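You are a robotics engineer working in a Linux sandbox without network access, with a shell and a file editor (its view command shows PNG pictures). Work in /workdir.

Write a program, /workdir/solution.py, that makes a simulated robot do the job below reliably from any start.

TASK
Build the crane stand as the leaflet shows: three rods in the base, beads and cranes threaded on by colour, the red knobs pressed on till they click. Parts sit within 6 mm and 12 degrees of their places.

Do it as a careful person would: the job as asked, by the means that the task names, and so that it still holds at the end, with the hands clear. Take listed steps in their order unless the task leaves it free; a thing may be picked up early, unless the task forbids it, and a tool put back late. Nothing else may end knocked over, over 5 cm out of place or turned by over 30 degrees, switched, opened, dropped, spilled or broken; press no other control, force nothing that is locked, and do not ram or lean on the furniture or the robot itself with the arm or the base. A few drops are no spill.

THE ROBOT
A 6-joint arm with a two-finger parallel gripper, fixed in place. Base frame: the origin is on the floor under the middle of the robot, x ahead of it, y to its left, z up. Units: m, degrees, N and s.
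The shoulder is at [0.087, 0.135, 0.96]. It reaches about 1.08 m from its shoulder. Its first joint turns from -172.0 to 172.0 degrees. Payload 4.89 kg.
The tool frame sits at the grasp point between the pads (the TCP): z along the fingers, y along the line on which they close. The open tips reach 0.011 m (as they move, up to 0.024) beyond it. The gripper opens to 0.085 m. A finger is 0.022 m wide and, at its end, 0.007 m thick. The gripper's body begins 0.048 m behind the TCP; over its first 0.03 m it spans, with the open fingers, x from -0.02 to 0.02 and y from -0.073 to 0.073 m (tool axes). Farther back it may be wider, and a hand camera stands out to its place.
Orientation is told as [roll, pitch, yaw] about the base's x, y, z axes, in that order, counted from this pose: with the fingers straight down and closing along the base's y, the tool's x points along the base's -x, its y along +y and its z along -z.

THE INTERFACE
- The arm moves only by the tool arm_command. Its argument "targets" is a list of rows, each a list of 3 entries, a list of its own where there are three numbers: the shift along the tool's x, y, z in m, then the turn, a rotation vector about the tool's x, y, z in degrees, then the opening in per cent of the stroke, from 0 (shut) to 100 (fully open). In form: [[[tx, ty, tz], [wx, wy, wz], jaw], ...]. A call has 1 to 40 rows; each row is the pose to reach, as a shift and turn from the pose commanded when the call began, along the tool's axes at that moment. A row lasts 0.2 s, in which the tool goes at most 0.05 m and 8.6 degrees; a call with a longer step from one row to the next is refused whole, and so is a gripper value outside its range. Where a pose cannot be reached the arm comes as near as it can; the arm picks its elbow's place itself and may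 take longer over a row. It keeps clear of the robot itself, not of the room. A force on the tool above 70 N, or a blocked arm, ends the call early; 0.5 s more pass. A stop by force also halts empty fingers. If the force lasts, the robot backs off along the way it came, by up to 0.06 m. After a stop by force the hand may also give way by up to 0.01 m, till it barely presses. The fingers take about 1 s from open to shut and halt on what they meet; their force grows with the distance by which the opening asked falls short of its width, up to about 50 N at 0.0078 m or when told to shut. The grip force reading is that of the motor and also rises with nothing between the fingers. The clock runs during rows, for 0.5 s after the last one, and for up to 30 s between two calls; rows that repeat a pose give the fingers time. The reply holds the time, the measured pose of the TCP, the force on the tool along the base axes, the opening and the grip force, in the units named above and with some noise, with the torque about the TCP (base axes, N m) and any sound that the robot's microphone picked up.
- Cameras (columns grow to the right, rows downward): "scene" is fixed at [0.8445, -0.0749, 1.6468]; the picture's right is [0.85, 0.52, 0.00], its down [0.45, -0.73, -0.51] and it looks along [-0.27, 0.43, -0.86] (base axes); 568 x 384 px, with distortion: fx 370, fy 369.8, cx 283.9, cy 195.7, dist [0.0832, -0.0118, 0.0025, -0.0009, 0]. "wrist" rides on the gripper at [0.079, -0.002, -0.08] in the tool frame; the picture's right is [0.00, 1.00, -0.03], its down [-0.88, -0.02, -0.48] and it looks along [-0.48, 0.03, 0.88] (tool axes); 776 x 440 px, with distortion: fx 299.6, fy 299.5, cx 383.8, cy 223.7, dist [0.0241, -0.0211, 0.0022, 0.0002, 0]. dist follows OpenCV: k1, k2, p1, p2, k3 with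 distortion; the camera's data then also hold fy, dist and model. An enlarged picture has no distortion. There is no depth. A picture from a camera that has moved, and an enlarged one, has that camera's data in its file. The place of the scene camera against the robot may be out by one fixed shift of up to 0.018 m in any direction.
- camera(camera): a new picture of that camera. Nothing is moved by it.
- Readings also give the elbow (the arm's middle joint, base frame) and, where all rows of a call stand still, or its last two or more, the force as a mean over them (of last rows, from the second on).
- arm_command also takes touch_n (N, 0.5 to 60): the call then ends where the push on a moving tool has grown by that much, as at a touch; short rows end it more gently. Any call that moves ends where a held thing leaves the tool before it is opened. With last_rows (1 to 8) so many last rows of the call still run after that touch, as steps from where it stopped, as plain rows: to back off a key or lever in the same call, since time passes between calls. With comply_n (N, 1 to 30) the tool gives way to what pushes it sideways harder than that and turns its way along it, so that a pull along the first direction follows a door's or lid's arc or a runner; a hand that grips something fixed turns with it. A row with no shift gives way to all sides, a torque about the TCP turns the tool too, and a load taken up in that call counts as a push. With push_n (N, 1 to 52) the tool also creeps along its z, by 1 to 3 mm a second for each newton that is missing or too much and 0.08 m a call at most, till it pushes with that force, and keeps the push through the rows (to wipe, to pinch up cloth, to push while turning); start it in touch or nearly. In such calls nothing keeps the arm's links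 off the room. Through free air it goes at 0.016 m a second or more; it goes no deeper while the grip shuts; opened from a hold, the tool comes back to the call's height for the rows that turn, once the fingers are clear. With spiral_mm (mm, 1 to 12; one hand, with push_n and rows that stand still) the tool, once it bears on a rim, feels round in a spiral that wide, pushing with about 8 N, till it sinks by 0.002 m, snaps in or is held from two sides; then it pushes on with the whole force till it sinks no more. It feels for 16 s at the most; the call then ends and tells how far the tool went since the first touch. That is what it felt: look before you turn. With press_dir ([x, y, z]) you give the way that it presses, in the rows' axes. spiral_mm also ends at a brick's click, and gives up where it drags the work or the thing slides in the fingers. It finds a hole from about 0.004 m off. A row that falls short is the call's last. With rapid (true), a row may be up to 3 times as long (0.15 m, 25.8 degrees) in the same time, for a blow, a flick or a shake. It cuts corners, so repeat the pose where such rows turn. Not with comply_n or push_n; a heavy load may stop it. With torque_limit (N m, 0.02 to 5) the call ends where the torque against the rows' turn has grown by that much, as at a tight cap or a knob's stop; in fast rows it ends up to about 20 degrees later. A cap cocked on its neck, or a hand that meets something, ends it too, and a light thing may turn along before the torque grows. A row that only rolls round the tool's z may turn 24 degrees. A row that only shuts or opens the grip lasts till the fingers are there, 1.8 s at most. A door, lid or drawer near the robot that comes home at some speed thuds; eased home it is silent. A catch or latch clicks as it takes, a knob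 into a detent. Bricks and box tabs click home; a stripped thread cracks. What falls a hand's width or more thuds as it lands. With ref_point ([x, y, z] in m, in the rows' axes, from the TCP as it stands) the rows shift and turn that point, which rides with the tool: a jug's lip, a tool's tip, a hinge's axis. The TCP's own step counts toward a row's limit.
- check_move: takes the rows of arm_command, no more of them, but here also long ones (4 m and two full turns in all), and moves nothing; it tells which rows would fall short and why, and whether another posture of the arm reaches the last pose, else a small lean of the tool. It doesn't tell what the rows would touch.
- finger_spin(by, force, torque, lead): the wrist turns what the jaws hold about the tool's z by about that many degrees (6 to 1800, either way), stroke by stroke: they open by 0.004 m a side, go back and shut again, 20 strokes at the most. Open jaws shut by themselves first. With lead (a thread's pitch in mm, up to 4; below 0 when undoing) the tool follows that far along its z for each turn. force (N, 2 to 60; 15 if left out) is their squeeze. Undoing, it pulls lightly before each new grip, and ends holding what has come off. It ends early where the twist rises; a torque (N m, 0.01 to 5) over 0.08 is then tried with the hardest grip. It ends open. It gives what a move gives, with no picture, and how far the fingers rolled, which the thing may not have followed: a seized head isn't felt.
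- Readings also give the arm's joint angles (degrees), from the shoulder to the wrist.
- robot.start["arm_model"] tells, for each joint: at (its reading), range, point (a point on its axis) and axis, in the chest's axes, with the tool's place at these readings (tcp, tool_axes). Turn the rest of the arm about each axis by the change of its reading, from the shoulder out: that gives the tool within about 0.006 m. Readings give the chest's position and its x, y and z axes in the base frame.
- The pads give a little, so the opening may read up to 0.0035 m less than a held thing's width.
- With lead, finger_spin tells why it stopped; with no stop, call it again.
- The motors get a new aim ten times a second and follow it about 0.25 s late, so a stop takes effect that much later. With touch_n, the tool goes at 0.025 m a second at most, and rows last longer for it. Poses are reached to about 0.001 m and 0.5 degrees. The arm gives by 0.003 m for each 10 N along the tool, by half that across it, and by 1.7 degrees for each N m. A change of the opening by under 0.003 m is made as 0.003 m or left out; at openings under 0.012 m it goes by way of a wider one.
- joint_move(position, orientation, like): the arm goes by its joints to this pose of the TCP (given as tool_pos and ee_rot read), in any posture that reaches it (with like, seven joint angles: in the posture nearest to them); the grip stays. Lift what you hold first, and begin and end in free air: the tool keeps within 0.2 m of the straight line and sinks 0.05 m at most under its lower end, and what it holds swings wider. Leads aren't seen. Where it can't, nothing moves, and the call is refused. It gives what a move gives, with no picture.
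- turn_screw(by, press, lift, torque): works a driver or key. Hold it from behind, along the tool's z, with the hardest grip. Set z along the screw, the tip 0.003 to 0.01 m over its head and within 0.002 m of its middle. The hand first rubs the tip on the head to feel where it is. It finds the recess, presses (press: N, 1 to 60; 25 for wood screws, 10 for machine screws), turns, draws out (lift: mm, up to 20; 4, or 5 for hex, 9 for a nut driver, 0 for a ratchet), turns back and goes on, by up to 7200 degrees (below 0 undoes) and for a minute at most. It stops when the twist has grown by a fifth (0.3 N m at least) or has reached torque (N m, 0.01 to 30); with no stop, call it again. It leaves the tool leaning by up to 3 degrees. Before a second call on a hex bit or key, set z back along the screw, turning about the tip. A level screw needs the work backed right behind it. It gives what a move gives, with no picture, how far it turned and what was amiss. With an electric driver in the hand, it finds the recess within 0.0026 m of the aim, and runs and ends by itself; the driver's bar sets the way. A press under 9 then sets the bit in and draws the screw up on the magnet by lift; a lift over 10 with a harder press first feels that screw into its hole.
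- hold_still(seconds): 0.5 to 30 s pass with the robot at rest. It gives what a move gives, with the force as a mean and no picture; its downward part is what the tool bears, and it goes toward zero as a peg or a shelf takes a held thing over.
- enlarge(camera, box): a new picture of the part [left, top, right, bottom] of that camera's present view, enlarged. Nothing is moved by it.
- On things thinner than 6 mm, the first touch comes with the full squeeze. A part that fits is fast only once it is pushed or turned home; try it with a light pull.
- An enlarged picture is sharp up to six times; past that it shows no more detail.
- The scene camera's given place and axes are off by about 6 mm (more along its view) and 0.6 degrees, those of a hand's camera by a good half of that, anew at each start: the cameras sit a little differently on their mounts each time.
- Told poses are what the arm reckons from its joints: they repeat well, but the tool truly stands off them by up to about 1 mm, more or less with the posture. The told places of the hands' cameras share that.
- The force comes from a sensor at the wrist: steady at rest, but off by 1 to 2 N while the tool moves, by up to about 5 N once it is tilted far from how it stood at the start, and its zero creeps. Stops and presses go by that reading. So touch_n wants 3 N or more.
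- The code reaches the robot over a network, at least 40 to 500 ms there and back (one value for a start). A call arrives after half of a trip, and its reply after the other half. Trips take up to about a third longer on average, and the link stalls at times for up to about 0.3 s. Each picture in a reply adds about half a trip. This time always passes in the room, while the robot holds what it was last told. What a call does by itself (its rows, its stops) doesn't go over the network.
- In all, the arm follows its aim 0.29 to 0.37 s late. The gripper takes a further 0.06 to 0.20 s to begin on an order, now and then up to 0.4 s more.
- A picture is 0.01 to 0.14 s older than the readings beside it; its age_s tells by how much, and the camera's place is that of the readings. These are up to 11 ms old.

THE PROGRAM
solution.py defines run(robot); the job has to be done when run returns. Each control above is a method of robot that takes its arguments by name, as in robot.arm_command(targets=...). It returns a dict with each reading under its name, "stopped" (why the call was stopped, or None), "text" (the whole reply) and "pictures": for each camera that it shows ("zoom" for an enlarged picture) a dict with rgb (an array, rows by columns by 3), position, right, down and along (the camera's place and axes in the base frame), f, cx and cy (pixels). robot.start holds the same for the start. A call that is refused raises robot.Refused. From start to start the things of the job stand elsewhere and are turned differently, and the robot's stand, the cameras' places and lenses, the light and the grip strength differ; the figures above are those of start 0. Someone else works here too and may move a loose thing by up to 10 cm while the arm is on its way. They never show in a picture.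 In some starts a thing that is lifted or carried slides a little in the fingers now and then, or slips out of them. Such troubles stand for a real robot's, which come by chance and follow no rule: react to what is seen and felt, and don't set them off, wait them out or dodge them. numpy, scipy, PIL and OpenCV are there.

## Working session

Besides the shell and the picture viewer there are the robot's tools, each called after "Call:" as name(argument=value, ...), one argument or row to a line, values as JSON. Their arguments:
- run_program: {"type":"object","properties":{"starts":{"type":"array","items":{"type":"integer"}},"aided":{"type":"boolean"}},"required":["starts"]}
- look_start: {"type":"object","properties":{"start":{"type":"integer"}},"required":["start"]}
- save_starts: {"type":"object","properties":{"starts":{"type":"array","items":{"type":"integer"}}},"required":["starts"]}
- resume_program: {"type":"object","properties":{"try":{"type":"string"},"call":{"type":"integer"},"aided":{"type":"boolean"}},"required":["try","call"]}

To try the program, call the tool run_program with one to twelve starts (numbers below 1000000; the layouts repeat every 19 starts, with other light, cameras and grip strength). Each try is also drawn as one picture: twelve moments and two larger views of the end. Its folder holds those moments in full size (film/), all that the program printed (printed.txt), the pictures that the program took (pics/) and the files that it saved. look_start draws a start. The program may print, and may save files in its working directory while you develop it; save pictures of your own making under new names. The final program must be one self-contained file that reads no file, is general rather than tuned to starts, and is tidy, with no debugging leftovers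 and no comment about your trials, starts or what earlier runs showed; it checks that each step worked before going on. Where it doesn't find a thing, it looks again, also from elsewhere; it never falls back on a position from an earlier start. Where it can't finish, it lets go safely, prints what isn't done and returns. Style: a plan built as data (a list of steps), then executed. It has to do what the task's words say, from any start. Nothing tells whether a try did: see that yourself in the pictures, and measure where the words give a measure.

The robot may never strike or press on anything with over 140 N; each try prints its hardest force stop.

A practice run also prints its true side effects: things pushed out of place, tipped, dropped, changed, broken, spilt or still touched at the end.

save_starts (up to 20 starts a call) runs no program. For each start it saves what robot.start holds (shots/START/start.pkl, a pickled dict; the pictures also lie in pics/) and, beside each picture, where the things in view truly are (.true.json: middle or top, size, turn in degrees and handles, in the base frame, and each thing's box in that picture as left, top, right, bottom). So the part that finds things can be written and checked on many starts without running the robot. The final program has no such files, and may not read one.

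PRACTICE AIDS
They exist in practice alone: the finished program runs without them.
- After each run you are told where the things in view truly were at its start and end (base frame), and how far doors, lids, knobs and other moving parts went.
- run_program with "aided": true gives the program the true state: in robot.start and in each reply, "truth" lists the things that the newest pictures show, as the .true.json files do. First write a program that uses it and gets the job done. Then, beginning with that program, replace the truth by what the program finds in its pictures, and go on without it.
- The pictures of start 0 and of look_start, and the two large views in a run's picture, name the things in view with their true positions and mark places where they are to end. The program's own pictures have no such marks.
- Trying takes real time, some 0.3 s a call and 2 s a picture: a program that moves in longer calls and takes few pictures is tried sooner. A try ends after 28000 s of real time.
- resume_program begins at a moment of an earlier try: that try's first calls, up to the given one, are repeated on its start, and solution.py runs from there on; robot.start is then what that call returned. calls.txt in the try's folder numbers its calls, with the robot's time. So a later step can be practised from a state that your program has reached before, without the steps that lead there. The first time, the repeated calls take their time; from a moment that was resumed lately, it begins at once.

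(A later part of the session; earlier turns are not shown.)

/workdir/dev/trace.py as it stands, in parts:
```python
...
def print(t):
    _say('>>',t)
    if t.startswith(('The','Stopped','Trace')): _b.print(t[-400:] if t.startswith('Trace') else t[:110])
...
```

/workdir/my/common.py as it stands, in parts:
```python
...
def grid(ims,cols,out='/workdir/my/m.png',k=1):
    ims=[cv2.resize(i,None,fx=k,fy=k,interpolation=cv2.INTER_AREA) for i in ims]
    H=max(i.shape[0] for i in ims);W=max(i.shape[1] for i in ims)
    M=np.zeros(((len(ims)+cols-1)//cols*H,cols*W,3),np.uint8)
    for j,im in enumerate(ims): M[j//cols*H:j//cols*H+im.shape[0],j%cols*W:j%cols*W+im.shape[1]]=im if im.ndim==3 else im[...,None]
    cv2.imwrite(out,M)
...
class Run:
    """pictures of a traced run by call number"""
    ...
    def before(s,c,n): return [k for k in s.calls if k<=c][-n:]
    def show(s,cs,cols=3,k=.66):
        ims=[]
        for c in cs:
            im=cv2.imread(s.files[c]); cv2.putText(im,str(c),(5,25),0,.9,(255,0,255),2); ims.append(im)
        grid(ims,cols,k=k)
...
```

```bash
cd /workdir; sed -n '205,300p' runs/022_start1007/trace.txt | cut -c1-170 | grep -v '^.* register' | head -50; echo; grep '>>' runs/022_start1007/trace.txt | cut -c1-150
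```

```text
[503 350s] STEP put the knob (right)
[508 356s]   measure knob score 0.97/0.95 at [775.57 280.7  745.53] lean 0.0 yaw -0.0 moved [-0.75 -0.38 -1.29]
[512 362s]   measure knob score 0.92/0.89 at [774.32 280.71 744.92] lean 0.0 yaw 0.0 moved [-1.25  0.02 -0.62]
[512 362s]   take cost 12 tilt -10 skew 0 open 27.9  in [ 0.  0. 31.] q [   8.   51.   71.  118.   81. -112.]
[516 362s]   taken gap 17.70 width 17.91
[517 364s]     !  thud [ 0.3 -1.4 -1.6] [749.6 277.  928.8]
[517 364s] DROP knob [184.47  31.54 161.73]
[524 377s] >> put the knob (right): dropped on purpose
[531 383s]   measure knob score 0.72/0.63 at [924.94 361.4  748.67] lean 83.7 yaw -109.0 moved [ 0.87 -0.44 -1.81]
[531 383s]   take cost 28 tilt -32 skew 0 open 27.9  in [ 0.  0. 31.] q [  7.  65.  55. 140.  64. -50.]
[535 383s]   taken gap 17.70 width 17.91
[539 384s]   inplace green crane True 0.81/0.80 [-0.69  1.1   0.48] [ 0.57 -1.1   0.79]
[539 384s]     shape score 0.67/0.56 at [680.77 305.82 894.77] lean 0.5 yaw -0.0 moved [ 0.69 -0.24 -0.61]
[540 384s]   load kept knob 0.87 [-1.41  0.01  0.36] [-0.    0.01  0.  ]
[542 384s]     ! stopped in row 8: the force on the tool changed by as much as was aske None [ 0.3 -1.5  0.1] [695.8 296.5 915.7]
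[543 384s]   lower False (0, 0) drop 0.0 vs seat [ 0.12  0.12 23.95] F [ 0.7 -1.1 -1. ] q [ 5. 56. 40. 51. 63. 24.]
[547 384s]   inplace green crane True 0.85/0.85 [-0.81  0.79  0.84] [ 0.34 -0.9   0.05]
[547 384s]     shape score 0.64/0.62 at [680.77 305.69 895.  ] lean 0.5 yaw -0.0 moved [ 0.74 -0.25 -0.74]
[548 385s]   load kept knob 0.87 [ 0.02 -0.02 -0.01] [ 0.02 -0.   -0.  ]
[550 385s]     ! stopped in row 8: the force on the tool changed by as much as was aske None [ 0.4 -0.9  0.4] [696.3 296.6 915.8]
[551 385s]   lower False (0, 0) drop 0.0 vs seat [ 0.33 -0.24 23.48] F [ 0.  -1.3 -1.1] q [ 5. 56. 40. 51. 63. 24.]
[555 385s]   inplace green crane True 0.83/0.81 [-0.97  0.6   1.  ] [ 0.3  -0.81  0.05]
[555 385s]     shape score 0.65/0.62 at [680.67 305.09 895.93] lean 0.6 yaw -0.0 moved [ 0.75 -0.66  0.03]
[556 385s]   load kept knob 0.87 [ 0.02 -0.02 -0.01] [ 0.02 -0.01  0.  ]
[558 385s]     ! stopped in row 9: the force on the tool changed by as much as was aske None [ 0.2 -1.   0.1] [696.1 295.8 915.9]
[559 385s]   lower False (0, 0) drop 0.0 vs seat [ 0.09  0.08 22.41] F [ 0.7 -1.8 -1.5] q [ 5. 56. 40. 50. 63. 24.]
[563 385s]   inplace green crane True 0.83/0.82 [-0.85  0.67  0.62] [ 0.34 -0.91  0.  ]
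[563 385s]     shape score 0.55/0.55 at [680.72 305.73 894.55] lean 0.6 yaw -0.0 moved [ 0.75 -0.03 -0.96]
[564 386s]   load kept knob 0.87 [ 0.02 -0.01 -0.  ] [ 0.02 -0.01  0.  ]
[566 386s]     ! stopped in row 8: the force on the tool changed by as much as was aske None [ 0.1 -1.9  0.5] [698.3 295.1 915.4]
[567 386s]   lower False (2.5, 0) drop 0.0 vs seat [ 2.75 -1.03 23.95] F [ 0.2 -1.6 -1.2] q [ 4. 57. 39. 50. 63. 24.]
[571 386s]   inplace green crane True 0.84/0.84 [-1.02  0.32  1.47] [-0.08 -0.81  0.17]
[571 386s]     shape score 0.77/0.71 at [680.56 304.88 896.61] lean 0.6 yaw -0.0 moved [ 0.69 -0.82  0.25]
[572 386s]   load kept knob 0.88 [ 0.01 -0.01 -0.  ] [ 0.01 -0.01  0.  ]
[574 386s]     ! stopped in row 10: the force on the tool changed by as much as was ask None [ 0.3 -1.4  0. ] [693.8 297.4 915.5]
[575 386s]   lower False (-2.5, 0) drop 0.0 vs seat [-1.84  0.57 21.68] F [-0.3 -1.7 -1.7] q [ 5. 56. 41. 51. 63. 24.]
[579 387s]   inplace green crane True 0.84/0.84 [-1.    0.46  0.96] [ 0.26 -0.78 -0.08]
[579 387s]     shape score 0.68/0.59 at [680.63 305.36 895.28] lean 0.7 yaw -0.0 moved [ 0.75 -0.21 -0.57]
[580 387s]   load kept knob 0.87 [ 0.01 -0.01 -0.  ] [ 0.01 -0.01  0.  ]
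[582 387s]     ! stopped in row 9: the force on the tool changed by as much as was aske None [ 0.4 -1.7  0.1] [697.6 298.4 915.8]
[583 387s]   lower False (0, 2.5) drop 0.0 vs seat [ 0.77  1.58 22.98] F [ 0.6 -1.7 -1. ] q [ 5. 57. 40. 50. 63. 24.]
[587 387s]   inplace green crane True 0.83/0.83 [-1.01  0.57  1.09] [ 0.21 -0.7   0.  ]
[587 387s]     shape score 0.64/0.59 at [680.68 305.58 895.17] lean 0.6 yaw -0.0 moved [ 0.75 -0.18 -0.82]
[588 388s]   load kept knob 0.89 [ 0.01 -0.01 -0.  ] [ 0.01 -0.01  0.  ]
[590 388s]     ! stopped in row 9: the force on the tool changed by as much as was aske None [ 0.5 -1.6  0. ] [694.3 294.2 915.8]
[591 388s]   lower False (0, -2.5) drop 0.0 vs seat [-0.73 -1.7  23.82] F [ 0.4 -1.3 -1.1] q [ 4. 56. 40. 50. 63. 24.]
[595 388s]   inplace green crane True 0.84/0.84 [-0.98  0.69  0.68] [ 0.54 -0.61 -0.08]
[595 388s]     shape score 0.67/0.62 at [680.84 305.59 894.94] lean 0.6 yaw -0.0 moved [ 0.83 -0.12 -0.64]
[596 388s]   load kept knob 0.88 [ 0.01 -0.   -0.  ] [ 0.01 -0.01  0.  ]
[598 388s]     ! stopped in row 9: the force on the tool changed by as much as was aske None [ 0.6 -1.5  0.4] [700.6 294.  914.9]

[44 40s] >> put the rod (left): dropped on purpose
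[81 57s] >> put the rod (middle): it is not where it was seen
[141 79s] >> put the bead (left): dropped on purpose
[308 150s] >> put the bead (right): the hand cannot get at it
[314 171s] >> put the bead (right): the hand cannot get at it
[320 193s] >> put the bead (right): the hand cannot get at it
[326 216s] >> put the bead (right): the hand cannot get at it
[332 236s] >> put the bead (right): the hand cannot get at it
[338 259s] >> put the bead (right): the hand cannot get at it
[344 278s] >> put the bead (right): the hand cannot get at it
[350 299s] >> put the bead (right): the hand cannot get at it
[356 318s] >> put the bead (right): the hand cannot get at it
[524 377s] >> put the knob (right): dropped on purpose
[611 389s] >> put the knob (right): it would not go on
[624 433s] >> put the knob (right): it had to be set down for a better grip
[711 446s] >> put the knob (right): it would not go on
[735 457s] >> put the knob (right): it is not where it was seen
[837 504s] >> put the knob (right): it is not where it was seen
[935 554s] >> put the knob (right): it is not where it was seen
[1009 580s] >> Stopped: no knob is to be seen. Not done: put the knob (right); press the knob (right); straighten the cranes.
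```

```bash
cd /workdir && sed -n '150,300p' runs/022_start1002/trace.txt | cut -c1-170 | head -40; for s in 13 14; do echo == $s; grep -E '>>|DROP|set down' runs/022_start$s/trace.txt | cut -c1-150; done
```

```text
[376 114s]   measure knob score 0.95/0.95 at [762.72 137.63 752.46] lean 0.0 yaw 0.0 moved [-0.79  3.13 -2.47]
[376 114s]   take cost 0 tilt 0 skew 0 open 27.1  in [ 0.  0. 30.] q [  0.  44.  84. 128.  90.   0.]
[380 114s]   taken gap 16.60 width 17.07
[381 114s]     !  thud [-0.3 -0.3  0.1] [661.6 448.2 946.9]
[381 114s] DROP knob [-80.28  26.11 174.46]
[388 115s] register [0.66 0.45 0.75] rod0 bea0 kno3 rin3 peg6 red0 ora0 yel0 gre0 blu0 pur0
[388 115s] register [0.66 0.45 0.75] rod0 bea0 kno3 rin3 peg6 red0 ora0 yel0 gre0 blu0 pur0
[388 116s] >> put the knob (left): dropped on purpose
[393 122s]   measure knob score 0.92/0.89 at [873.07  55.49 752.78] lean 0.0 yaw -0.0 moved [-2.91  2.24 -1.68]
[393 122s]   take cost 0 tilt -0 skew 0 open 27.1  in [ 0.  0. 30.] q [ -6.  56.  60. 116.  90.  -6.]
[397 122s]   taken gap 16.60 width 17.07
[401 123s]   inplace green crane True 0.76/0.74 [-0.43  0.91  1.39] [0.35 0.24 0.06]
[401 123s]     shape score 0.81/0.78 at [626.66 470.15 894.13] lean 0.5 yaw -0.0 moved [-0.02  0.02 -0.4 ]
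[402 123s]   load kept knob 0.70 [ 0.05 -0.01  0.05] [ 0.  0. -0.]
[404 123s]   lower True (0, 0) drop 0.0 vs seat [ 0.3   0.35 -0.58] F [-0.2  0.2  0.4] q [ 29.  37.  74. 111.  90.  -1.]
[408 123s]   inplace knob True 0.74/0.74 [-0.44  0.8  -0.  ] [0. 0. 0.]
[408 123s] STEP press the knob (left)
[416 123s]     !  snap [-0.9 -0.8 13.6] [627.3 470.7 928.1]
[418 123s] STEP put the knob (middle)
[423 131s]   measure knob score 0.97/0.96 at [927.93 101.48 752.57] lean 0.0 yaw -0.0 moved [ 2.4  -1.95 -5.73]
[423 131s]   take cost 0 tilt 0 skew 0 open 27.1  in [ 0.  0. 30.] q [ -2.  66.  41. 106.  90.  -2.]
[427 131s]   taken gap 16.60 width 17.07
[431 131s]   inplace orange crane True 0.80/0.79 [0.09 0.5  0.87] [0.12 0.03 0.07]
[431 131s]     shape score 0.69/0.68 at [659.12 363.02 894.73] lean 0.4 yaw 0.0 moved [-0.06  0.1   0.17]
[432 131s]   load kept knob 0.82 [-0.04 -0.   -0.04] [ 0. -0. -0.]
[434 132s]   lower True (0, 0) drop 0.0 vs seat [ 0.29 -0.08 -1.06] F [-1.  -0.3 -0.1] q [ 20.  33.  81. 114.  90.   5.]
[438 132s]   inplace knob True 0.70/0.70 [-0.99  0.07 -0.  ] [0. 0. 0.]
[438 132s] STEP press the knob (middle)
[446 132s]     !  snap [-1.2  0.1 15. ] [659.2 363.4 928.4]
[448 132s] STEP put the knob (right)
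[455 141s] register [0.66 0.44 0.75] rod0 bea0 kno1 rin3 peg7 red0 ora0 yel0 gre0 blu0 pur0
[455 141s] register [0.66 0.44 0.75] rod0 bea0 kno1 rin3 peg7 red0 ora0 yel0 gre0 blu0 pur0
[455 141s] >> put the knob (right): the hand cannot get at it
[461 150s] register [0.66 0.44 0.75] rod0 bea0 kno1 rin3 peg7 red0 ora0 yel0 gre0 blu0 pur0
[461 150s] register [0.66 0.44 0.75] rod0 bea0 kno1 rin3 peg7 red0 ora0 yel0 gre0 blu0 pur0
[461 151s] >> put the knob (right): the hand cannot get at it
[467 159s] register [0.66 0.44 0.75] rod0 bea0 kno1 rin3 peg7 red0 ora0 yel0 gre0 blu0 pur0
[467 159s] register [0.66 0.44 0.75] rod0 bea0 kno1 rin3 peg7 red0 ora0 yel0 gre0 blu0 pur0
[467 159s] >> put the knob (right): the hand cannot get at it
[473 168s] register [0.66 0.44 0.75] rod0 bea0 kno1 rin3 peg7 red0 ora0 yel0 gre0 blu0 pur0
== 13
[83 47s] >> put the rod (right): it slipped out of the fingers
[95 56s] DROP rod [ -63.02 -185.91   27.5 ]
[102 72s] >> put the rod (right): dropped on purpose
[135 80s] DROP bead [-95.01 -49.17 170.62]
[142 92s] >> put the bead (left): dropped on purpose
[280 128s] >> put the bead (left): it is not where it was seen
[425 160s] >> put the knob (left): it slipped out of the fingers
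[464 175s] >> put the knob (middle): the fingers met something
[473 179s] DROP knob [ 10.99 -50.46 171.02]
[480 180s] >> put the knob (middle): dropped on purpose
[548 201s] >> The crane stand is built.
== 14
[37 29s] DROP rod [-80.48  26.89 156.71]
[44 33s] >> put the rod (left): dropped on purpose
[144 42s] DROP bead [ 36.8   21.96 171.25]
[151 53s] >> put the bead (middle): dropped on purpose
[455 104s] DROP knob [147.46  21.97 172.65]
[462 108s] >> put the knob (right): dropped on purpose
[510 120s] >> The crane stand is built.
```

```bash
cd /workdir && cat my/common.py; cat src/b_shapes.py; ls runs/022_start1007 | grep -E 'ov_(5[2-4]|6[12])'
```

```text
import glob,pickle,json,time,sys
_src=''.join(open(f).read() for f in sorted(glob.glob('/workdir/src/*.py')))
open('/tmp/allsrc.py','w').write(_src)
exec(compile(_src,'/tmp/allsrc.py','exec'))
np.set_printoptions(precision=2,suppress=True,linewidth=160)
def told(w): return pose(w['position'],Rotation.from_matrix(np.array([w['right'],w['down'],w['along']]).T).as_matrix())
def load(run):
    D=pickle.load(open(run+'/log.pkl','rb')); L=D['log'] if isinstance(D,dict) else D
    L=[l for l in L if not l.get('scene')]
    for l in L:
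        if 'at' not in l: l['at']=pose(l['p'],l['R'])
    Ms=np.array([inverse(l['at'])@told(l['pic']) for l in L])
    mount=pose(Ms[:,:3,3].mean(0),Rotation.from_matrix(Ms[:,:3,:3]).mean().as_matrix())
    return L,mount
def mk(l,mount,true):
    hand=told(l['pic'])@inverse(mount); return Picture(l['pic'],hand@true,hand,l['gap'])
def draw(m,place,im=None,col=(0,0,255),k=1):
    if im is None: im=cv2.resize(m.picture.rgb[:,:,::-1],None,fx=k,fy=k,interpolation=cv2.INTER_CUBIC)
    m.lay(place)
    for p,n,r in zip(m.pixels,m.normals,m.rim):
        cv2.circle(im,tuple(np.round(((p+.5)*k-.5)*16).astype(int)),12,col if r else (255,0,255),-1,cv2.LINE_AA,4)
    return im
def grid(ims,cols,out='/workdir/my/m.png',k=1):
    ims=[cv2.resize(i,None,fx=k,fy=k,interpolation=cv2.INTER_AREA) for i in ims]
    H=max(i.shape[0] for i in ims);W=max(i.shape[1] for i in ims)
    M=np.zeros(((len(ims)+cols-1)//cols*H,cols*W,3),np.uint8)
    for j,im in enumerate(ims): M[j//cols*H:j//cols*H+im.shape[0],j%cols*W:j%cols*W+im.shape[1]]=im if im.ndim==3 else im[...,None]
    cv2.imwrite(out,M)
def truth(n): return json.load(open(f'/workdir/shots/{n%19}/pics/000_scene.true.json'))['things']
import os
def calibrated(run):
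    L,mount=load(run); N={l['name']:l for l in L}
    f='/tmp/cal_'+run.strip('/').split('_')[-1]+'.pkl'
    if not os.path.exists(f):
        P=[Picture(N[n]['pic'],mount,np.eye(4),N[n]['gap'] if N[n]['gap']>0.002 else -0.0013) for n in(('pads_open','pads_shut') if 'pads_open' in N else ('open','f20'))]
        pl=fit_pads(P).place
        pickle.dump((inverse(pl)@mount,colour_cast(P[0],pl)),open(f,'wb'))
    true,cast=pickle.load(open(f,'rb'))
    def mk(l):
        hand=told(l['pic'])@inverse(mount); return Picture(l['pic'],hand@true,hand,l['gap'],cast)
    return lambda *names:[mk(l) for l in L if l['name'] in names or (names[0].endswith('*') and l['name'].startswith(names[0][:-1]))]

class Run:
    """pictures of a traced run by call number"""
    def __init__(s,run):
        s.dir=run if '/' in run else glob.glob('/workdir/runs/'+run+'*')[0]
        s.start,s.L=pickle.load(open(s.dir+'/calls.pkl','rb'))
        files=[f for f in sorted(glob.glob(s.dir+'/pics/*.png'),key=lambda f:int(os.path.basename(f).split('_')[0])) if not os.path.basename(f).startswith('000_')]
        s.calls=[i+1 for i,(n,k,e) in enumerate(s.L) if e['pictures']]
        s.files=dict(zip(s.calls,files)); s.state={}
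        class R: pass
        r=R(); r.start=s.start; arm=Arm(r); s.eye=Eye(r,arm); s.arm=arm
        for i,(n,k,e) in enumerate(s.L):
            if 'tool_pos' in e: arm.note(e)
            s.state[i+1]=(arm.at,arm.gap)
        Ms=np.array([inverse(s.state[c][0])@told(s.shot(c,False)) for c in s.calls])
        s.told=pose(Ms[:,:3,3].mean(0),Rotation.from_matrix(Ms[:,:3,:3]).mean().as_matrix())
        first=[c for c in s.calls if s.L[c-1][0]=='camera'][0]
        cal=[c for c in s.calls if c<first][-2:]
        P=[Picture(s.shot(c),s.eye.told_mounts[0],pose(),s.state[c][1]) for c in cal]
        pl=fit_pads(P).place; s.mount=inverse(pl)@s.eye.told_mounts[0]; s.cast=colour_cast(P[-1],pl)
        s.eye.mount,s.eye.cast=s.mount,s.cast
    def shot(s,c,rgb=True):
        d=dict(list(s.L[c-1][2]['pictures'].values())[0])
        if rgb: d['rgb']=cv2.imread(s.files[c])[:,:,::-1].copy()
        return d
    def __call__(s,*cs):
        out=[]
        for c in cs:
            d=s.shot(c); hand=told(d)@inverse(s.told); out.append(Picture(d,hand@s.mount,hand,s.state[c][1],s.cast))
        return out
    def before(s,c,n): return [k for k in s.calls if k<=c][-n:]
    def show(s,cs,cols=3,k=.66):
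        ims=[]
        for c in cs:
            im=cv2.imread(s.files[c]); cv2.putText(im,str(c),(5,25),0,.9,(255,0,255),2); ims.append(im)
        grid(ims,cols,k=k)
def mock(n):
    """pilot on the true layout n (leaflet placed as in a surveyed layout)"""
    S=pickle.load(open('/tmp/surv.pkl','rb')); st=pickle.load(open(f'/workdir/shots/{n}/start.pkl','rb'))
    class R: start=st
    arm=Arm(R); eye=Eye(R,arm); T=truth(n); tb=[t for t in T if 'base' in t['name']][0]
    base=pose([*tb['centre'][:2],tb['foot_top_z'][1]])@turn(UP,tb['yaw'])
    if base[:3,1]@base[:3,3]<0: base=base@turn(UP,180)
    b0,_,_,l0=S.get(n,S[0])
    if b0[:3,0]@l0[:3,0]<0: b0=b0@turn(UP,180)
    bench=Bench(base,tb['size'][0]/.3,l0 if n in S else base@inverse(b0)@l0)
    bench.extent=np.vstack([bench.extent]+[t['centre'] for t in T])
    return Pilot(arm,eye,bench),T
def build(bench,upto=6):
    for post in range(3):
        for nm in ['rod','bead','red crane','bead','blue crane','knob'][:upto]:
            s=bench.sorts[nm]; bench.stacks[post].append(Part(s,pose(bench.seat(s,post),bench.base[:3,:3])))
def truth_of(n):
    d=f'/workdir/shots/{n}/pics/'; T=json.load(open(d+'000_scene.true.json'))['things']
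    for t in json.load(open(d+'000_wrist.true.json'))['things']:
        if not any(t['name']==u['name'] and norm(np.subtract(t['centre'],u['centre']))<.004 for u in T): T.append(t)
    return T
def bench_of(R):
    """bench as surveyed in a traced run (cached)"""
    f='/tmp/bench_'+os.path.basename(R.dir)+'.pkl'
    if not os.path.exists(f):
        cs=[c for c in R.calls if R.L[c-1][0]=='camera'][:6]; P=R(*cs)
        centre=R.arm.kinematics.hub*(1,1,0)+0.72*unit((P[2].eye-R.arm.kinematics.hub)*(1,1,0))
        centre[2]=rough_level(P[:-1],centre)+11*MM; b=find_base(P[:-1],centre,0.45)
        exec(_src[_src.index('def leaning_plane'):_src.index('def find_leaflet')].replace('< 30','< 15'),globals())
        l=find_leaflet(P,b.place[2,3]-BASE_SIZE[2]*MM)
        pickle.dump((b.place@turn(UP,0 if b.place[:3,0]@l[:3,0]>0 else 180),b.scale,l),open(f,'wb'))
    return Bench(*pickle.load(open(f,'rb')))
def registers(R):
    """(call, centre) of the searches of a traced run"""
    import re
    f=R.dir+'/trace.txt'
    return [(int(m[1]),np.array(m[2].split(),float)) for m in re.finditer(r'\[(\d+) \d+s\] register \[(.*?)\]',open(f).read())]

def hand_cases(kind):
    for c in pickle.load(open('/tmp/hand.pkl','rb')):
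        if c['name'].split()[-1]==kind:
            c['P']=[Picture(dict(d,rgb=cv2.imread(f)[:,:,::-1].copy()),cam,pose(),gap,cast) for f,d,cam,gap,cast in c['pics']]
            w=c['name'].split(); c['sort']=Sort(w[-1],c['scale'],w[0] if len(w)>1 else None); yield c

def fallen_sets(pattern='019_*'):
    import re
    for d in sorted(glob.glob('/workdir/runs/'+pattern)):
        R=Run(d); bench=bench_of(R)
        for m in re.finditer(r'\[(\d+) \d+s\] register \[(.*?)\]',open(d+'/trace.txt').read()):
            if ',' in m[2]: yield os.path.basename(d),bench,R(*R.before(int(m[1]),3)),np.array(eval(m[2]))
        if '018_' in d: yield os.path.basename(d),bench,R(*R.calls[-3:]),bench.on_mat(bench.base[:3,3])
# ---------------------------------------------------------------- shapes
# Sizes are in mm at scale 1; the kit's true scale is measured on the base.

BASE_SIZE = (300.0, 70.3, 26.6)
HOLE_PITCH, HOLE_DEPTH = 111.8, 19.0
LENGTH = {"rod": 140.0, "bead": 24.7, "crane": 30.0, "knob": 19.7, "ring": 15.0, "peg": 8.0}
GRIP_WIDTH = {"rod": 3.6, "bead": 15.0, "crane": 10.7, "knob": 17.0, "ring": 24.0, "peg": 4.0}
FOOT_LENGTH, KNOB_SET_DEPTH, MAT_THICKNESS = 19.0, 7.5, 7.5
PROFILES = {
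    "rod": [(0, 0), (3.0, 0), (3.8, 1), (3.8, FOOT_LENGTH), (1.8, FOOT_LENGTH),
            (1.8, 138.2), (0.9, 140), (0, 140)],
    "bead": [(2.4, 0.9), (3.3, 0), (6, 0), (7.5, 6.2), (7.5, 18.5), (6, 24.7),
             (3.3, 24.7), (2.4, 23.8), (2.4, 0.9)],
    "knob": [(0, 8), (2.4, 8), (2.4, 0.9), (3.3, 0), (6.4, 0),
             (8.5, 5), (8.5, 14.7), (6.4, 19.7), (0, 19.7)],
    "ring": [(4.2, 0), (12, 0), (12, 15), (5, 15), (4.2, 14), (4.2, 0)],
    "peg": [(0, 0), (2, 0), (2, 7.4), (1.4, 8), (0, 8)],
}
CRANE_HUES = {"red": 1.0, "orange": 29.0, "yellow": 55.0, "green": 119.0,
              "blue": 220.0, "purple": 271.0}
BRASS_HUE = 42.0
# On the leaflet: the sheet's corners, and the lower, the upper and the top-view cranes.
SHEET = ((-310, -46), (113, 258))
DRAWN_CRANES = np.array([(-235, 15), (-199, 5), (-162, -4), (-235, 32), (-199, 23), (-162, 13),
                         (-68, 14), (0, 14), (68, 14)])


class Shape:
    """A triangle mesh that tells which of its edges a camera sees."""

    def __init__(self, triangles_mm, scale=1.0):
        corners = np.round(np.asarray(triangles_mm, float), 4)
        area = norm(np.cross(corners[:, 1] - corners[:, 0], corners[:, 2] - corners[:, 0]))
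        self.triangles = corners[area > 1e-6] * MM * scale
        self.vertices, index = np.unique(self.triangles.reshape(-1, 3), axis=0,
                                         return_inverse=True)
        flanks = {}
        for a, b, c in index.reshape(-1, 3).tolist():
            for i, j, k in ((a, b, c), (b, c, a), (c, a, b)):
                flanks.setdefault((min(i, j), max(i, j)), []).append(k)
        self.edges = self.vertices[[[i, j, k[0], k[-1]] for (i, j), k in flanks.items()]]
        a, b, c, d = self.edges.transpose(1, 0, 2)
        self.sharp = angle_between(np.cross(b - a, c - a), np.cross(d - a, b - a)) > 35

    def hides(self, eye, points, slack=0.4 * MM):
        """Which of the points lie behind the mesh as seen from the eye."""
        a, b, c = (self.triangles - eye).transpose(1, 0, 2)
        volume = np.sum(np.cross(a, b) * c, 1)
        rays = unit(points - eye)
        u, v, w = (rays @ (np.cross(p, q).T * np.sign(volume))
                   for p, q in ((a, b), (b, c), (c, a)))
        behind = (u + v + w) * (norm(points - eye) - slack)[:, None] > np.abs(volume)
        return ((u >= 0) & (v >= 0) & (w >= 0) & behind).any(1)

    def outline(self, eye, count):
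        """Points on the visible edges, the directions across them (into the
        shape), and whether each lies on the rim against the background."""
        a, b, c, d = (self.edges - eye).transpose(1, 0, 2)
        across = unit(np.cross(a, b))
        across *= np.where(np.sum(across * c, 1) < 0, -1, 1)[:, None]
        contour = np.sum(across * d, 1) > 0
        length = np.cumsum(norm(unit(a) - unit(b)) * (contour | self.sharp))
        marks = (np.arange(count) + 0.5) / count * length[-1]
        edge = np.searchsorted(length, marks)
        share = (length[edge] - marks) / np.diff(length, prepend=0)[edge]
        points = eye + a[edge] + share[:, None] * (b[edge] - a[edge])
        seen = ~self.hides(eye, points)
        points, across = points[seen], across[edge][seen]
        return points, across, ~self.hides(eye, points - 0.3 * MM * across, slack=-1.0)

    def surface(self, spacing):
        """Points spread over the mesh."""
        clouds = []
        for a, b, c in self.triangles:
            n = int(np.ceil(max(norm(b - a), norm(c - a), norm(c - b)) / spacing))
            u, v = np.mgrid[:n + 1, :n + 1].reshape(2, -1, 1) / n
            clouds.append((a + u * (b - a) + v * (c - a))[(u + v)[:, 0] < 1.001])
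        cloud = np.vstack([self.vertices] + clouds)
        return cloud[np.unique(np.round(cloud / spacing), axis=0, return_index=True)[1]]


def quad(a, b, c, d):
    return [[a, b, c], [a, c, d]]


def lathe(profile, centre=(0, 0, 0), sides=36):
    spokes = heading(np.arange(sides + 1) * 360 / sides)
    rings = [centre + r * spokes + z * UP for r, z in profile]
    return [t for low, high in zip(rings, rings[1:]) for k in range(sides)
            for t in quad(low[k], low[k + 1], high[k + 1], high[k])]


def cuboid(low, high):
    c = list(itertools.product(*zip(low, high)))
    faces = ((0, 1, 3, 2), (4, 5, 7, 6), (0, 1, 5, 4), (2, 3, 7, 6), (0, 2, 6, 4), (1, 3, 7, 5))
    return [t for face in faces for t in quad(*(c[k] for k in face))]


def crane_mesh():
    """Origin at the lower end of the tube, head toward +x."""
    mesh = lathe([(5.35, 13), (5.35, 30), (3.3, 30), (2.4, 29.1), (2.4, 13)], sides=24)
    for y in (1, -1):
        wing_tip = (0, 51.1 * y, 25.7)
        mesh.append([(-14.9, 17 * y, 18.6), (14.9, 17 * y, 18.6), wing_tip])
        mesh += quad((-10.6, 6.8 * y, 10.8), (10.6, 6.8 * y, 10.8),
                     (14.9, 17 * y, 18.6), (-14.9, 17 * y, 18.6))
        mesh += quad((-10.6, 6.8 * y, 10.8), (10.6, 6.8 * y, 10.8),
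                     (6.5, 6.8 * y, 0), (-6.5, 6.8 * y, 0))
        mesh.append([(-10.6, 6.8 * y, 10.8), (10.6, 6.8 * y, 10.8), (0, 0, 14)])
        for x, end in ((1, (30.5, 0, 38.8)), (-1, (-38.3, 0, 44.8))):
            root, flank = (10.6 * x, 6.8 * y, 10.8), (11.5 * x, 4.2 * y, 8.5)
            nape, knee, heel = (10.6 * x, 0, 13), (17.2 * x, 0, 5.1), (6.5 * x, 6.8 * y, 0)
            mesh += [[root, nape, (0, 0, 14)], [root, nape, flank], [root, flank, heel],
                     [heel, flank, knee], [nape, flank, end], [knee, flank, end]]
    return mesh + [[(30.5, 0, 38.8), (40.6, 0, 31.5), (28.5, 0, 34.5)]]


def base_mesh():
    """Origin in the middle of the top face, length along x."""
    length, width, height = BASE_SIZE
    return cuboid((-length / 2, -width / 2, -height), (length / 2, width / 2, 0))


def rod_end_mesh(length):
    """The upper end of a rod, with the origin at its tip."""
    return lathe([(1.8, -length), (1.8, -1.8), (0.9, 0), (0, 0)], sides=16)


def rod_foot_mesh():
    return lathe(PROFILES["rod"][:5] + [(1.8, FOOT_LENGTH + 2)])


def sheet_mesh():
    (left, bottom), (right, top) = SHEET
    return quad((left, bottom, 0), (right, bottom, 0), (right, top, 0), (left, top, 0))


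def hole_mesh():
    return lathe([(5.35, 0), (4, -1.35), (4, -HOLE_DEPTH)])


def finger_reach(gap):
    """How far the fingertips stand out beyond the TCP at this opening (m)."""
    return 0.024 - 0.057 * (1 - np.sqrt(1 - (gap / 0.114 - 0.1045) ** 2))


FINGERTIP_BOXES = [0, 1, 4, 5]


def finger_boxes(gap):
    """Boxes (mm, tool frame) round each pad, the finger's back and its links."""
    h, t = gap / 2 / MM, finger_reach(gap) / MM
    boxes = np.array([[(-11, h, t - 37.5), (11, h + 7.5, t)],
                      [(-8, h + 7, t - 42), (8, h + 16.5, t - 6)],
                      [(-20, h + 2, t - 60), (20, h + 34, t - 40)],
                      [(-20, min(h + 2, 14), -78), (20, 60 + 0.31 * h, t - 56)]])
    return np.concatenate([boxes, np.sort(boxes * (1, -1, 1), axis=1)])


def pad_mesh(gap):
    """The grey sides of both pads, which the wrist camera faces."""
    inner, end = gap / 2 / MM + 1.45, finger_reach(gap) / MM - 2.2
    return [t for y in (1, -1) for t in quad(
        (11, inner * y, end), (11, (inner + 5.1) * y, end),
        (11, (inner + 5.1) * y, end - 34.3), (11, inner * y, end - 34.3))]


ov_524_reg.jpg
ov_531_m_knob.jpg
ov_539_in_green_crane.jpg
ov_539_shape.jpg
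ov_540_load.jpg
ov_547_in_green_crane.jpg
ov_547_shape.jpg
ov_548_load.jpg
ov_616_m_knob.jpg
```

```bash
cd /workdir/my && export OMP_NUM_THREADS=1 && python -c "
from common import *
R=Run('022_start1007'); print(R.before(531,3),R.before(540,3),R.before(624,6))
R.show(R.before(531,3)+R.before(540,3)+R.before(616,2)+R.before(640,1),3,.6)"; sed -n '255,300p' ../runs/022_start1007/trace.txt | cut -c1-170 | grep -E 'measure|take|set down|lower|>>' | head -14
```

```text
[527, 529, 531] [537, 539, 540] [596, 601, 603, 604, 614, 616]
[599 388s]   lower False (4.5, 0) drop 0.0 vs seat [ 3.52 -2.72 22.33] F [ 1.1 -1.5 -1.3] q [ 4. 57. 40. 51. 63. 24.]
[607 389s]   lower False (-4.5, 0) drop 0.0 vs seat [-3.71  2.19 22.47] F [ 0.5 -1.5 -0.9] q [ 5. 56. 41. 51. 63. 24.]
[611 389s]   set down knob [467.3  308.2  754.86] lean 0 height 5.4
[611 389s] >> put the knob (right): it would not go on
[616 392s]   measure knob score 0.75/0.72 at [468.59 306.29 760.22] lean 176.7 yaw 1.1 moved [ 1.89 -1.82 -5.  ]
[616 433s]   take cost 170 tilt -32 skew 0 open 27.9 aside in [ 0.  0. 34.] q [   6.   28.  125.  142.   60. -110.]
[620 433s]   taken gap 18.00 width 17.91
[624 433s]   set down knob [407.34 357.52 754.25] lean 90 height 6.3
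[624 433s] >> put the knob (right): it had to be set down for a better grip
[631 440s]   measure knob score 0.74/0.65 at [409.87 350.35 749.51] lean 92.7 yaw -53.8 moved [-2.99  1.6  -5.22]
[631 441s]   take cost 34 tilt 32 skew 0 open 27.9  in [ 0.  0. 31.] q [ 46.  32. 116. 140. 121. -74.]
[635 441s]   taken gap 18.00 width 17.91
[644 442s]   lower False (0, 0) drop 0.0 vs seat [ 0.12 -0.46 22.35] F [-0.9  0.6 -2.3] q [  1.  32. 121. 205.  53. -25.]
[652 442s]   lower False (0, 0) drop 0.0 vs seat [ 0.74  0.03 22.77] F [-1.4  0.6 -1.7] q [  1.  32. 121. 205.  53. -26.]
```

View /workdir/my/m.png

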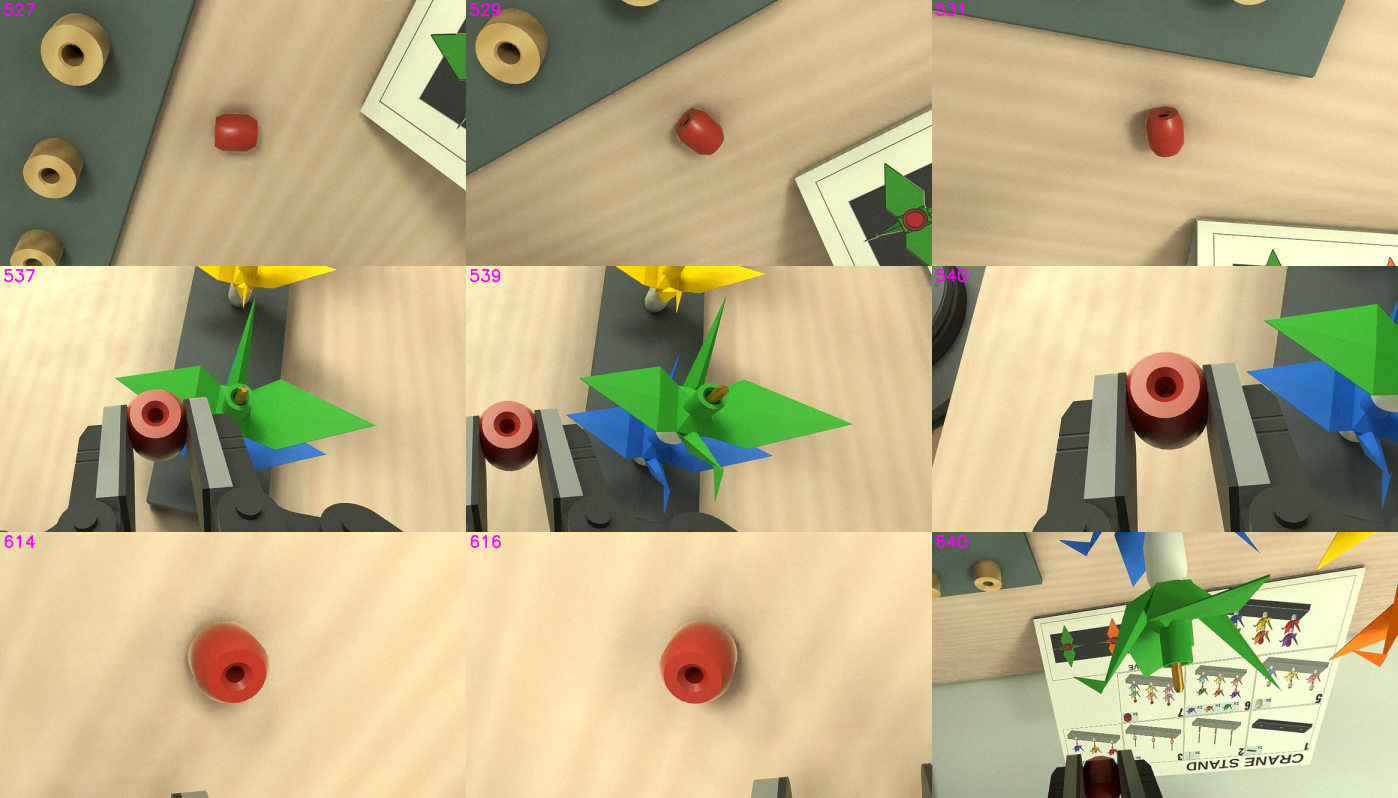

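```bash
cd /workdir && cat src/e_parts.py; cd my;  export OMP_NUM_THREADS=1 && python -c "
from common import *
d='/workdir/runs/022_start1007/'
ims=[cv2.imread(d+f) for f in ('ov_531_m_knob.jpg','ov_631_m_knob.jpg')]
out=[]
for im in ims:
    for k in range(im.shape[1]//776): out.append(cv2.resize(im[140:300,k*776+308:k*776+468],None,fx=2.5,fy=2.5))
im=cv2.imread(sorted(glob.glob(d+'ov_64*load*'))[0]); out.append(im[20:420,188:588])
grid(out,4)"
```

```text
# ---------------------------------------------------------------- finding parts

GOOD_FIT, FAIR_FIT, CLEAR_EVIDENCE = 0.55, 0.4, 95
# A part's patch of colour: its height, its size and how far its middle may lie from the
# part's (mm), and the least share of it that has to show.
PATCHES = {"rod": (3, 30, 36, 0.02), "bead": (10, 5, 3, 0.15), "knob": (10, 5, 3, 0.15),
           "crane": (19, 14, 12, 0.2), "ring": (12, 9, 0, 0.2), "peg": (6, 1.5, 0, 0.2)}


def leans_of(kind, shape):
    """The ways in which a part may lie, the straightest first; a rod may lean on something."""
    if kind == "crane":
        downs = np.unique(np.round(ConvexHull(shape.vertices).equations[:, :3], 3), axis=0)
        return [pose(axes=swing(down, -UP)) for down in downs[np.argsort(downs[:, 2])]]
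    angles = {"rod": (91, 99, 85, 77, 69), "bead": (90,), "knob": (90,)}
    return [turn(Y_AXIS, angle) for angle in angles.get(kind, ())]


class Sort:
    """One sort of part: its shape, its colour and the ways in which it can rest."""

    def __init__(self, kind, scale, colour=None):
        self.kind, self.scale, self.name = kind, scale, f"{colour} {kind}" if colour else kind
        self.hue = {"rod": BRASS_HUE, "knob": CRANE_HUES["red"]}.get(kind, CRANE_HUES.get(colour))
        self.shape = Shape(crane_mesh() if kind == "crane" else lathe(PROFILES[kind]), scale)
        self.length, self.width = LENGTH[kind] * MM * scale, GRIP_WIDTH[kind] * MM * scale
        self.skin = self.shape.surface(3 * MM)
        yaws = np.array([turn(UP, yaw) for yaw in range(0, 360, {"crane": 10, "rod": 2}.get(kind, 30))])
        self.rests = [yaws @ self.rested(lean) for lean in leans_of(kind, self.shape)]
        self.end_over_end = pose(self.length * UP) @ turn(X_AXIS, 180)

    def rested(self, lean):
        """The part over the origin: a rod with its middle there, others with their underside."""
        middle, lowest = apply(lean, self.skin).mean(0), apply(lean, self.shape.vertices)[:, 2].min()
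        return shifted(lean, -np.r_[middle[:2], middle[2] - 3 * MM if self.kind == "rod" else lowest])

    def looks(self, picture, near):
        """How much each pixel looks like such a part, 0 to 1."""
        if self.kind in ("crane", "knob"):
            return picture.likeness(self.hue)
        window = min(int(4 * self.width * picture.pixels_per_metre(near)) | 3, 151)
        if self.kind == "rod":
            warmth = np.log(picture.smooth + 8) @ np.float32([0.5, 0.5, -1])
            disc = cv2.getStructuringElement(cv2.MORPH_ELLIPSE, (window, window))
            return ramp(cv2.morphologyEx(warmth, cv2.MORPH_TOPHAT, disc), 0.1, 0.42)
        around = cv2.medianBlur(np.ascontiguousarray(picture.rgb), window) / picture.cast
        red, green, blue = cv2.split(np.log((picture.smooth + 8) / (around + 8)))
        warmer = (red + green) / 2 - blue
        if self.kind == "bead":
            return (ramp(np.abs(blue) + np.maximum(-warmer, 0), 0.07, 0.3) * ramp(green, -0.7, -0.4)
                    * ramp(picture.hsv[1], 0.42, 0.3))
        return ramp(red, 0.05, 0.3) * ramp(warmer, 0.06, 0.26)


@dataclass(eq=False)
class Part:
    """A part and its place; one that is not sure may be a trick of the eye."""
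    sort: Sort
    place: np.ndarray
    sure: bool = True

    @property
    def middle(self):
        return apply(self.place, self.sort.length / 2 * UP)

    @property
    def lowest(self):
        return apply(self.place, self.sort.shape.vertices)[:, 2].min()

    @property
    def upright(self):
        return self.place[2, 2] > 0.98

    def lookalikes(self):
        """The places in which the part would look much the same."""
        sort = self.sort
        if sort.kind == "rod" and not self.upright:
            return [self.place @ way @ pose(slide * MM * UP) for way in (pose(), sort.end_over_end)
                    for slide in range(-18, 19, 6)]
        if sort.kind == "knob":
            ways = [pose(), turn(X_AXIS, 180), *sort.rests[0]]
            return [pose(self.middle, way[:3, :3]) @ pose(-sort.length / 2 * UP) for way in ways]
        return [self.place] + [self.place @ turn(UP, 180)] * (sort.kind == "crane")


def without_ridges(votes, reach):
    """A map in which spots stay, while lines and areas that run on for this many cells fade."""
    steps = np.round(reach * heading(np.arange(0.0, 180, 15))[:, :2])
    ridges = [np.minimum(ndimage.shift(votes, s, order=0), ndimage.shift(votes, -s, order=0))
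              for s in steps]
    return votes - 0.8 * np.max(ridges, 0)


def apparent_area(picture, clouds):
    pixels = picture.project(clouds)
    pixels -= pixels.mean(1, keepdims=True)
    return np.sqrt(np.abs(np.linalg.det(pixels.transpose(0, 2, 1) @ pixels)))


def settle(sort, matches, guess, reaches=(5, 3, 2, 2)):
    """Fits a part near a guessed place; an upright one is taken to stand nearly straight."""
    shift_sd, turn_sd = 6 * MM, (6, 6, 10)
    if Part(sort, guess).upright:
        turn_sd = {"crane": (2, 2, 10), "rod": (1, 1, 0)}.get(sort.kind, (0.1, 0.1, 0))
        shift_sd = np.multiply(shift_sd, (1, 1, sort.kind != "rod"))
    return refine(matches, guess, shift_sd, turn_sd, reaches, pose(Part(sort, guess).middle))


def tell_apart(sort, matches, place):
    """The clearest fit among the places that look like this one."""
    return max((settle(sort, matches, way) for way in Part(sort, place).lookalikes()),
               key=lambda fit: fit.evidence)


class Finder:
    """Looks for parts of one sort within a radius round a point on the table. Nothing is
    sought where screens (shape, place) cover the pictures; props may hide some of a part."""

    def __init__(self, sort, pictures, centre, radius, screens, props):
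        self.sort, self.centre, self.radius = sort, centre, radius
        self.pictures = [picture.coarse(centre, 1.3) for picture in pictures]
        self.matches = [Match(sort.shape, p, sort.hue, screens + props) for p in self.pictures]
        self.looks = [sort.looks(picture, centre) for picture in self.pictures]
        for (image, picture), screen in itertools.product(zip(self.looks, self.pictures), screens):
            image[picture.silhouette(*screen) > 0] = 0

    def lit(self, points, images=None):
        """How far the pictures that show each point agree that it looks like the part."""
        values, seen = seen_from_above(self.pictures, images or self.looks, points)
        return ((np.sqrt(np.abs(values)) * seen).sum(0) / np.maximum(seen.sum(0), 2)) ** 2

    def standing_guesses(self):
        """Likely places of standing rods and beads, told by their shafts and their bores."""
        sort, step = self.sort, 1.5 * MM
        grid = level_grid(self.centre, self.radius, step)
        if sort.kind == "rod":
            wide = [cv2.dilate(image, np.ones((3, 3))) for image in self.looks]
            votes = np.mean([self.lit(grid + share * sort.length * UP, wide)
                             for share in np.linspace(0.15, 0.95, 7)], 0)
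            return [[pose(grid[at])] for at in peaks(votes, 12 * MM / step, 0.25, 8)]
        if sort.kind == "bead":
            bores = [picture.dark_spots(self.centre, 9 * MM) for picture in self.pictures]
            rises = np.arange(-12, 10, 3.5) * MM
            votes = [self.lit(grid + (sort.length + rise) * UP, bores) for rise in rises]
            return [[pose(grid[at] + rises[np.argmax(votes, 0)[at]] * UP)]
                    for at in peaks(np.max(votes, 0), 14 * MM / step, 0.08, 20)]
        return []

    def resting_guesses(self, rises, fallen):
        """Groups of likely places of parts, told by patches of their colour on these levels."""
        sort, big = self.sort, self.sort.kind in ("rod", "crane")
        if sort.kind == "rod" and not fallen:
            return
        step = (4 if sort.kind == "crane" else 1.5) * MM
        grid = level_grid(self.centre, self.radius, step) + np.reshape(rises, (-1, 1, 1, 1)) * UP
        height, blur, stray, floor = PATCHES[sort.kind]
        lit = self.lit(grid + height * MM * UP).astype(np.float32)
        votes = [cv2.GaussianBlur(level, (0, 0), blur * MM / step) for level in lit]
        best, levels = np.max(votes, 0), np.argmax(votes, 0)
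        if sort.kind != "rod":
            best = without_ridges(best, 4.5 * blur * MM / step)
        for at in peaks(best, 3 * blur * MM / step, floor, 8 if big else 16):
            peak = grid[levels[at]][at]
            near = (norm((grid - peak)[..., :2]) <= stray * MM) * (lit + 0.01)
            likeliest = np.argsort(-near, axis=None)[:min(120, np.count_nonzero(near))]
            leans = sort.rests if fallen else sort.rests[:5 * big]
            yield [pose(peak)] * (not big) + [
                self.best_filled(half, grid.reshape(-1, 3)[likeliest])
                for rests in leans for half in np.split(rests, 2)]

    def best_filled(self, rests, spots):
        """The rest and spot at which the part's colour fills most of its shape."""
        skin = self.sort.skin[::len(self.sort.skin) // 50 + 1]
        clouds = np.einsum("nij,kj->nki", rests[:, :3, :3], skin) + rests[:, None, :3, 3]
        fill = self.lit(clouds[:, None] + spots[:, None]).mean(-1)
        fill *= sum(apparent_area(p, clouds + spots[0]) for p in self.pictures)[:, None] ** 0.25
        which, spot = np.unravel_index(np.argmax(fill), fill.shape)
        return shifted(rests[which], spots[spot])

    def home_in(self, guess):
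        """Fits a part whose place is guessed only roughly."""
        sort, upright = self.sort, Part(self.sort, guess).upright
        if sort.kind == "crane" and not upright:
            return settle(sort, self.matches, guess, (14, 10, 7, 5, 3, 2))
        reach = np.array([6, 6, 0 if sort.kind == "rod" and upright else 10]) * MM
        return settle(sort, self.matches, scan(self.matches, guess, reach, 1.5 * MM))

    def find(self, expected, rises=(0,), fallen=False):
        """Fits of the parts, the clearest first; the expected ones are tried in any case."""
        sort, fits, distinct = self.sort, [], []
        for group in itertools.chain(([part.place] for part in expected), self.standing_guesses(),
                                     self.resting_guesses(rises, fallen)):
            fit = max(map(self.home_in, group), key=lambda fit: fit.evidence)
            if fit.score > FAIR_FIT and fallen:
                fit = tell_apart(sort, self.matches, fit.place)
            fill = self.lit(apply(fit.place, sort.skin)).mean()
            if fit.score > GOOD_FIT and (sort.kind != "bead" or fill > 0.25):
                fits.append(fit)
        for fit in sorted(fits, key=lambda fit: -fit.evidence):
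            if not any(overlap(Part(sort, fit.place), Part(sort, other.place)) for other in distinct):
                distinct.append(fit)
        return distinct


def overlap(a, b):
    """Whether two sightings are too close together to be two parts; rods may cross."""
    offset = (b.middle - a.middle) @ a.place[:3, :3]
    crossed = a.sort.kind == "rod" and abs(a.place[:3, 2] @ b.place[:3, 2]) < 0.9
    return (abs(offset[2]) < 0.8 * a.sort.length and not crossed
            and norm(offset[:2]) < max(0.9 * a.sort.width, 9 * MM))


def measure_part(part, pictures, screens, props):
    """The exact fit of a part that is expected in these close pictures, or None."""
    sort, foot = part.sort, np.r_[part.middle[:2], part.lowest]
    finder = Finder(sort, pictures, foot, 0.06 if sort.kind == "crane" else 0.03, screens, props)
    fits = [fit for fit in finder.find([part], fallen=not part.upright or sort.kind == "knob")
            if norm(Part(sort, fit.place).middle - part.middle) < max(0.016, sort.length / 6)]
    if not fits:
        return None
    sharp = [Match(sort.shape, p.coarse(part.middle, 3.5), sort.hue, screens + props) for p in pictures]
    fit = tell_apart(sort, sharp, fits[0].place)
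    if sort.kind == "rod" and part.upright:
        to_tip = pose(sort.length * UP)
        tip = measure_tip(fit.place @ to_tip, 14, pictures, (2 * MM, 2 * MM, 12 * MM))
        fit = Fit(tip.place @ inverse(to_tip), tip.score, tip.worst)
    return fit if fit.worst > FAIR_FIT else None


def measure_tip(guess, length_mm, pictures, reach):
    """The fit of a rod's upper end."""
    return measure_shape(Shape(rod_end_mesh(length_mm)), BRASS_HUE, guess, pictures, reach)


def measure_shape(shape, hue, guess, pictures, reach):
    """The fit of a shape whose place is known within a box, and its orientation nearly."""
    rough, sharp = ([Match(shape, picture.coarse(guess[:3, 3], detail), hue) for picture in pictures]
                    for detail in (1.6, 4))
    return refine(sharp, scan(rough, guess, reach, 0.7 * MM), np.minimum(reach, 2 * MM) / 2,
                  (0.5, 0.5, 0), (4, 3, 2))


def fit_held_rod(rod, picture):
    """The fit of a held rod's foot, which may have swung along the pads (x)."""
    foot, at = Shape(rod_foot_mesh(), rod.sort.scale), rod.place[:3, 3]
    rough, sharp = ([Match(foot, picture.coarse(at, detail), BRASS_HUE)] for detail in (2, 8))
    guess = scan(rough, rod.place, np.array([25, 1.5, 0]) * MM, 0.5 * MM)
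    return refine(sharp, guess, np.array([2, 2, 15]) * MM, 0, (5, 3, 2, 2),
                  pose(at, swing(UP, at - picture.eye)))


def fit_held_piece(piece, picture):
    """The fit of a short held part, which may have slid along its axis (z) or spun about it."""
    sort, spin = piece.sort, 4 * (piece.sort.kind == "crane")
    rough, sharp = ([Match(sort.shape, picture.coarse(piece.middle, detail), sort.hue)]
                    for detail in (1.6, 4))

    def fitted(guess):
        for matches in (rough, sharp):
            fit = refine(matches, guess, np.array([0.05, 0.05, 0.3]) * MM, (0.1, 0.1, spin), (4, 3, 2))
            guess = fit.place
        return fit

    kept = fitted(piece.place)
    slid = max((fitted(scan(rough, piece.place @ turn(UP, twist), (0, 0, 14 * MM), MM))
                for twist in {-5 * spin, 0, 5 * spin}), key=lambda fit: fit.score)
    return slid if slid.score > kept.score + 0.08 else kept


def fit_in_hand(load, picture):
    """The place of a held part in the tool frame. One picture tells little of a distance,
    so the part is moved along the line of sight only if it has clearly slid."""
    axis, is_rod = load.place[:3, 2], load.sort.kind == "rod"
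    frame = pose(gripped_point(load)) @ turn(Y_AXIS, np.degrees(np.arctan2(axis[0], axis[2])))
    picture, held = picture.in_frame(picture.hand @ frame), inverse(frame) @ load.place
    fit = (fit_held_rod if is_rod else fit_held_piece)(Part(load.sort, held), picture)
    if fit.score < FAIR_FIT:
        return load.place
    ray, shift = unit(apply(fit.place, 0.015 * UP) - picture.eye), (fit.place - held)[:3, 3]
    slid = norm(np.cross(shift, ray)) > 1.5 * MM or norm(shift) > 9 * MM
    place = frame @ (fit.place if slid else shifted(fit.place, -(shift @ ray) * ray))
    return swung_to(load, place[:3, 3]) if is_rod else place


def gripped_point(load):
    """The point of a held part's axis that lies between the pads."""
    end, axis = load.place[:3, 3], load.place[:3, 2]
    return end + axis * ((0.016 * UP - end) @ axis)


def swung_to(rod, foot):
    """The place of a held rod once its foot is known to be at this point."""
    return pose(foot, swing(rod.place[:3, 2], gripped_point(rod) - foot) @ rod.place[:3, :3])
```

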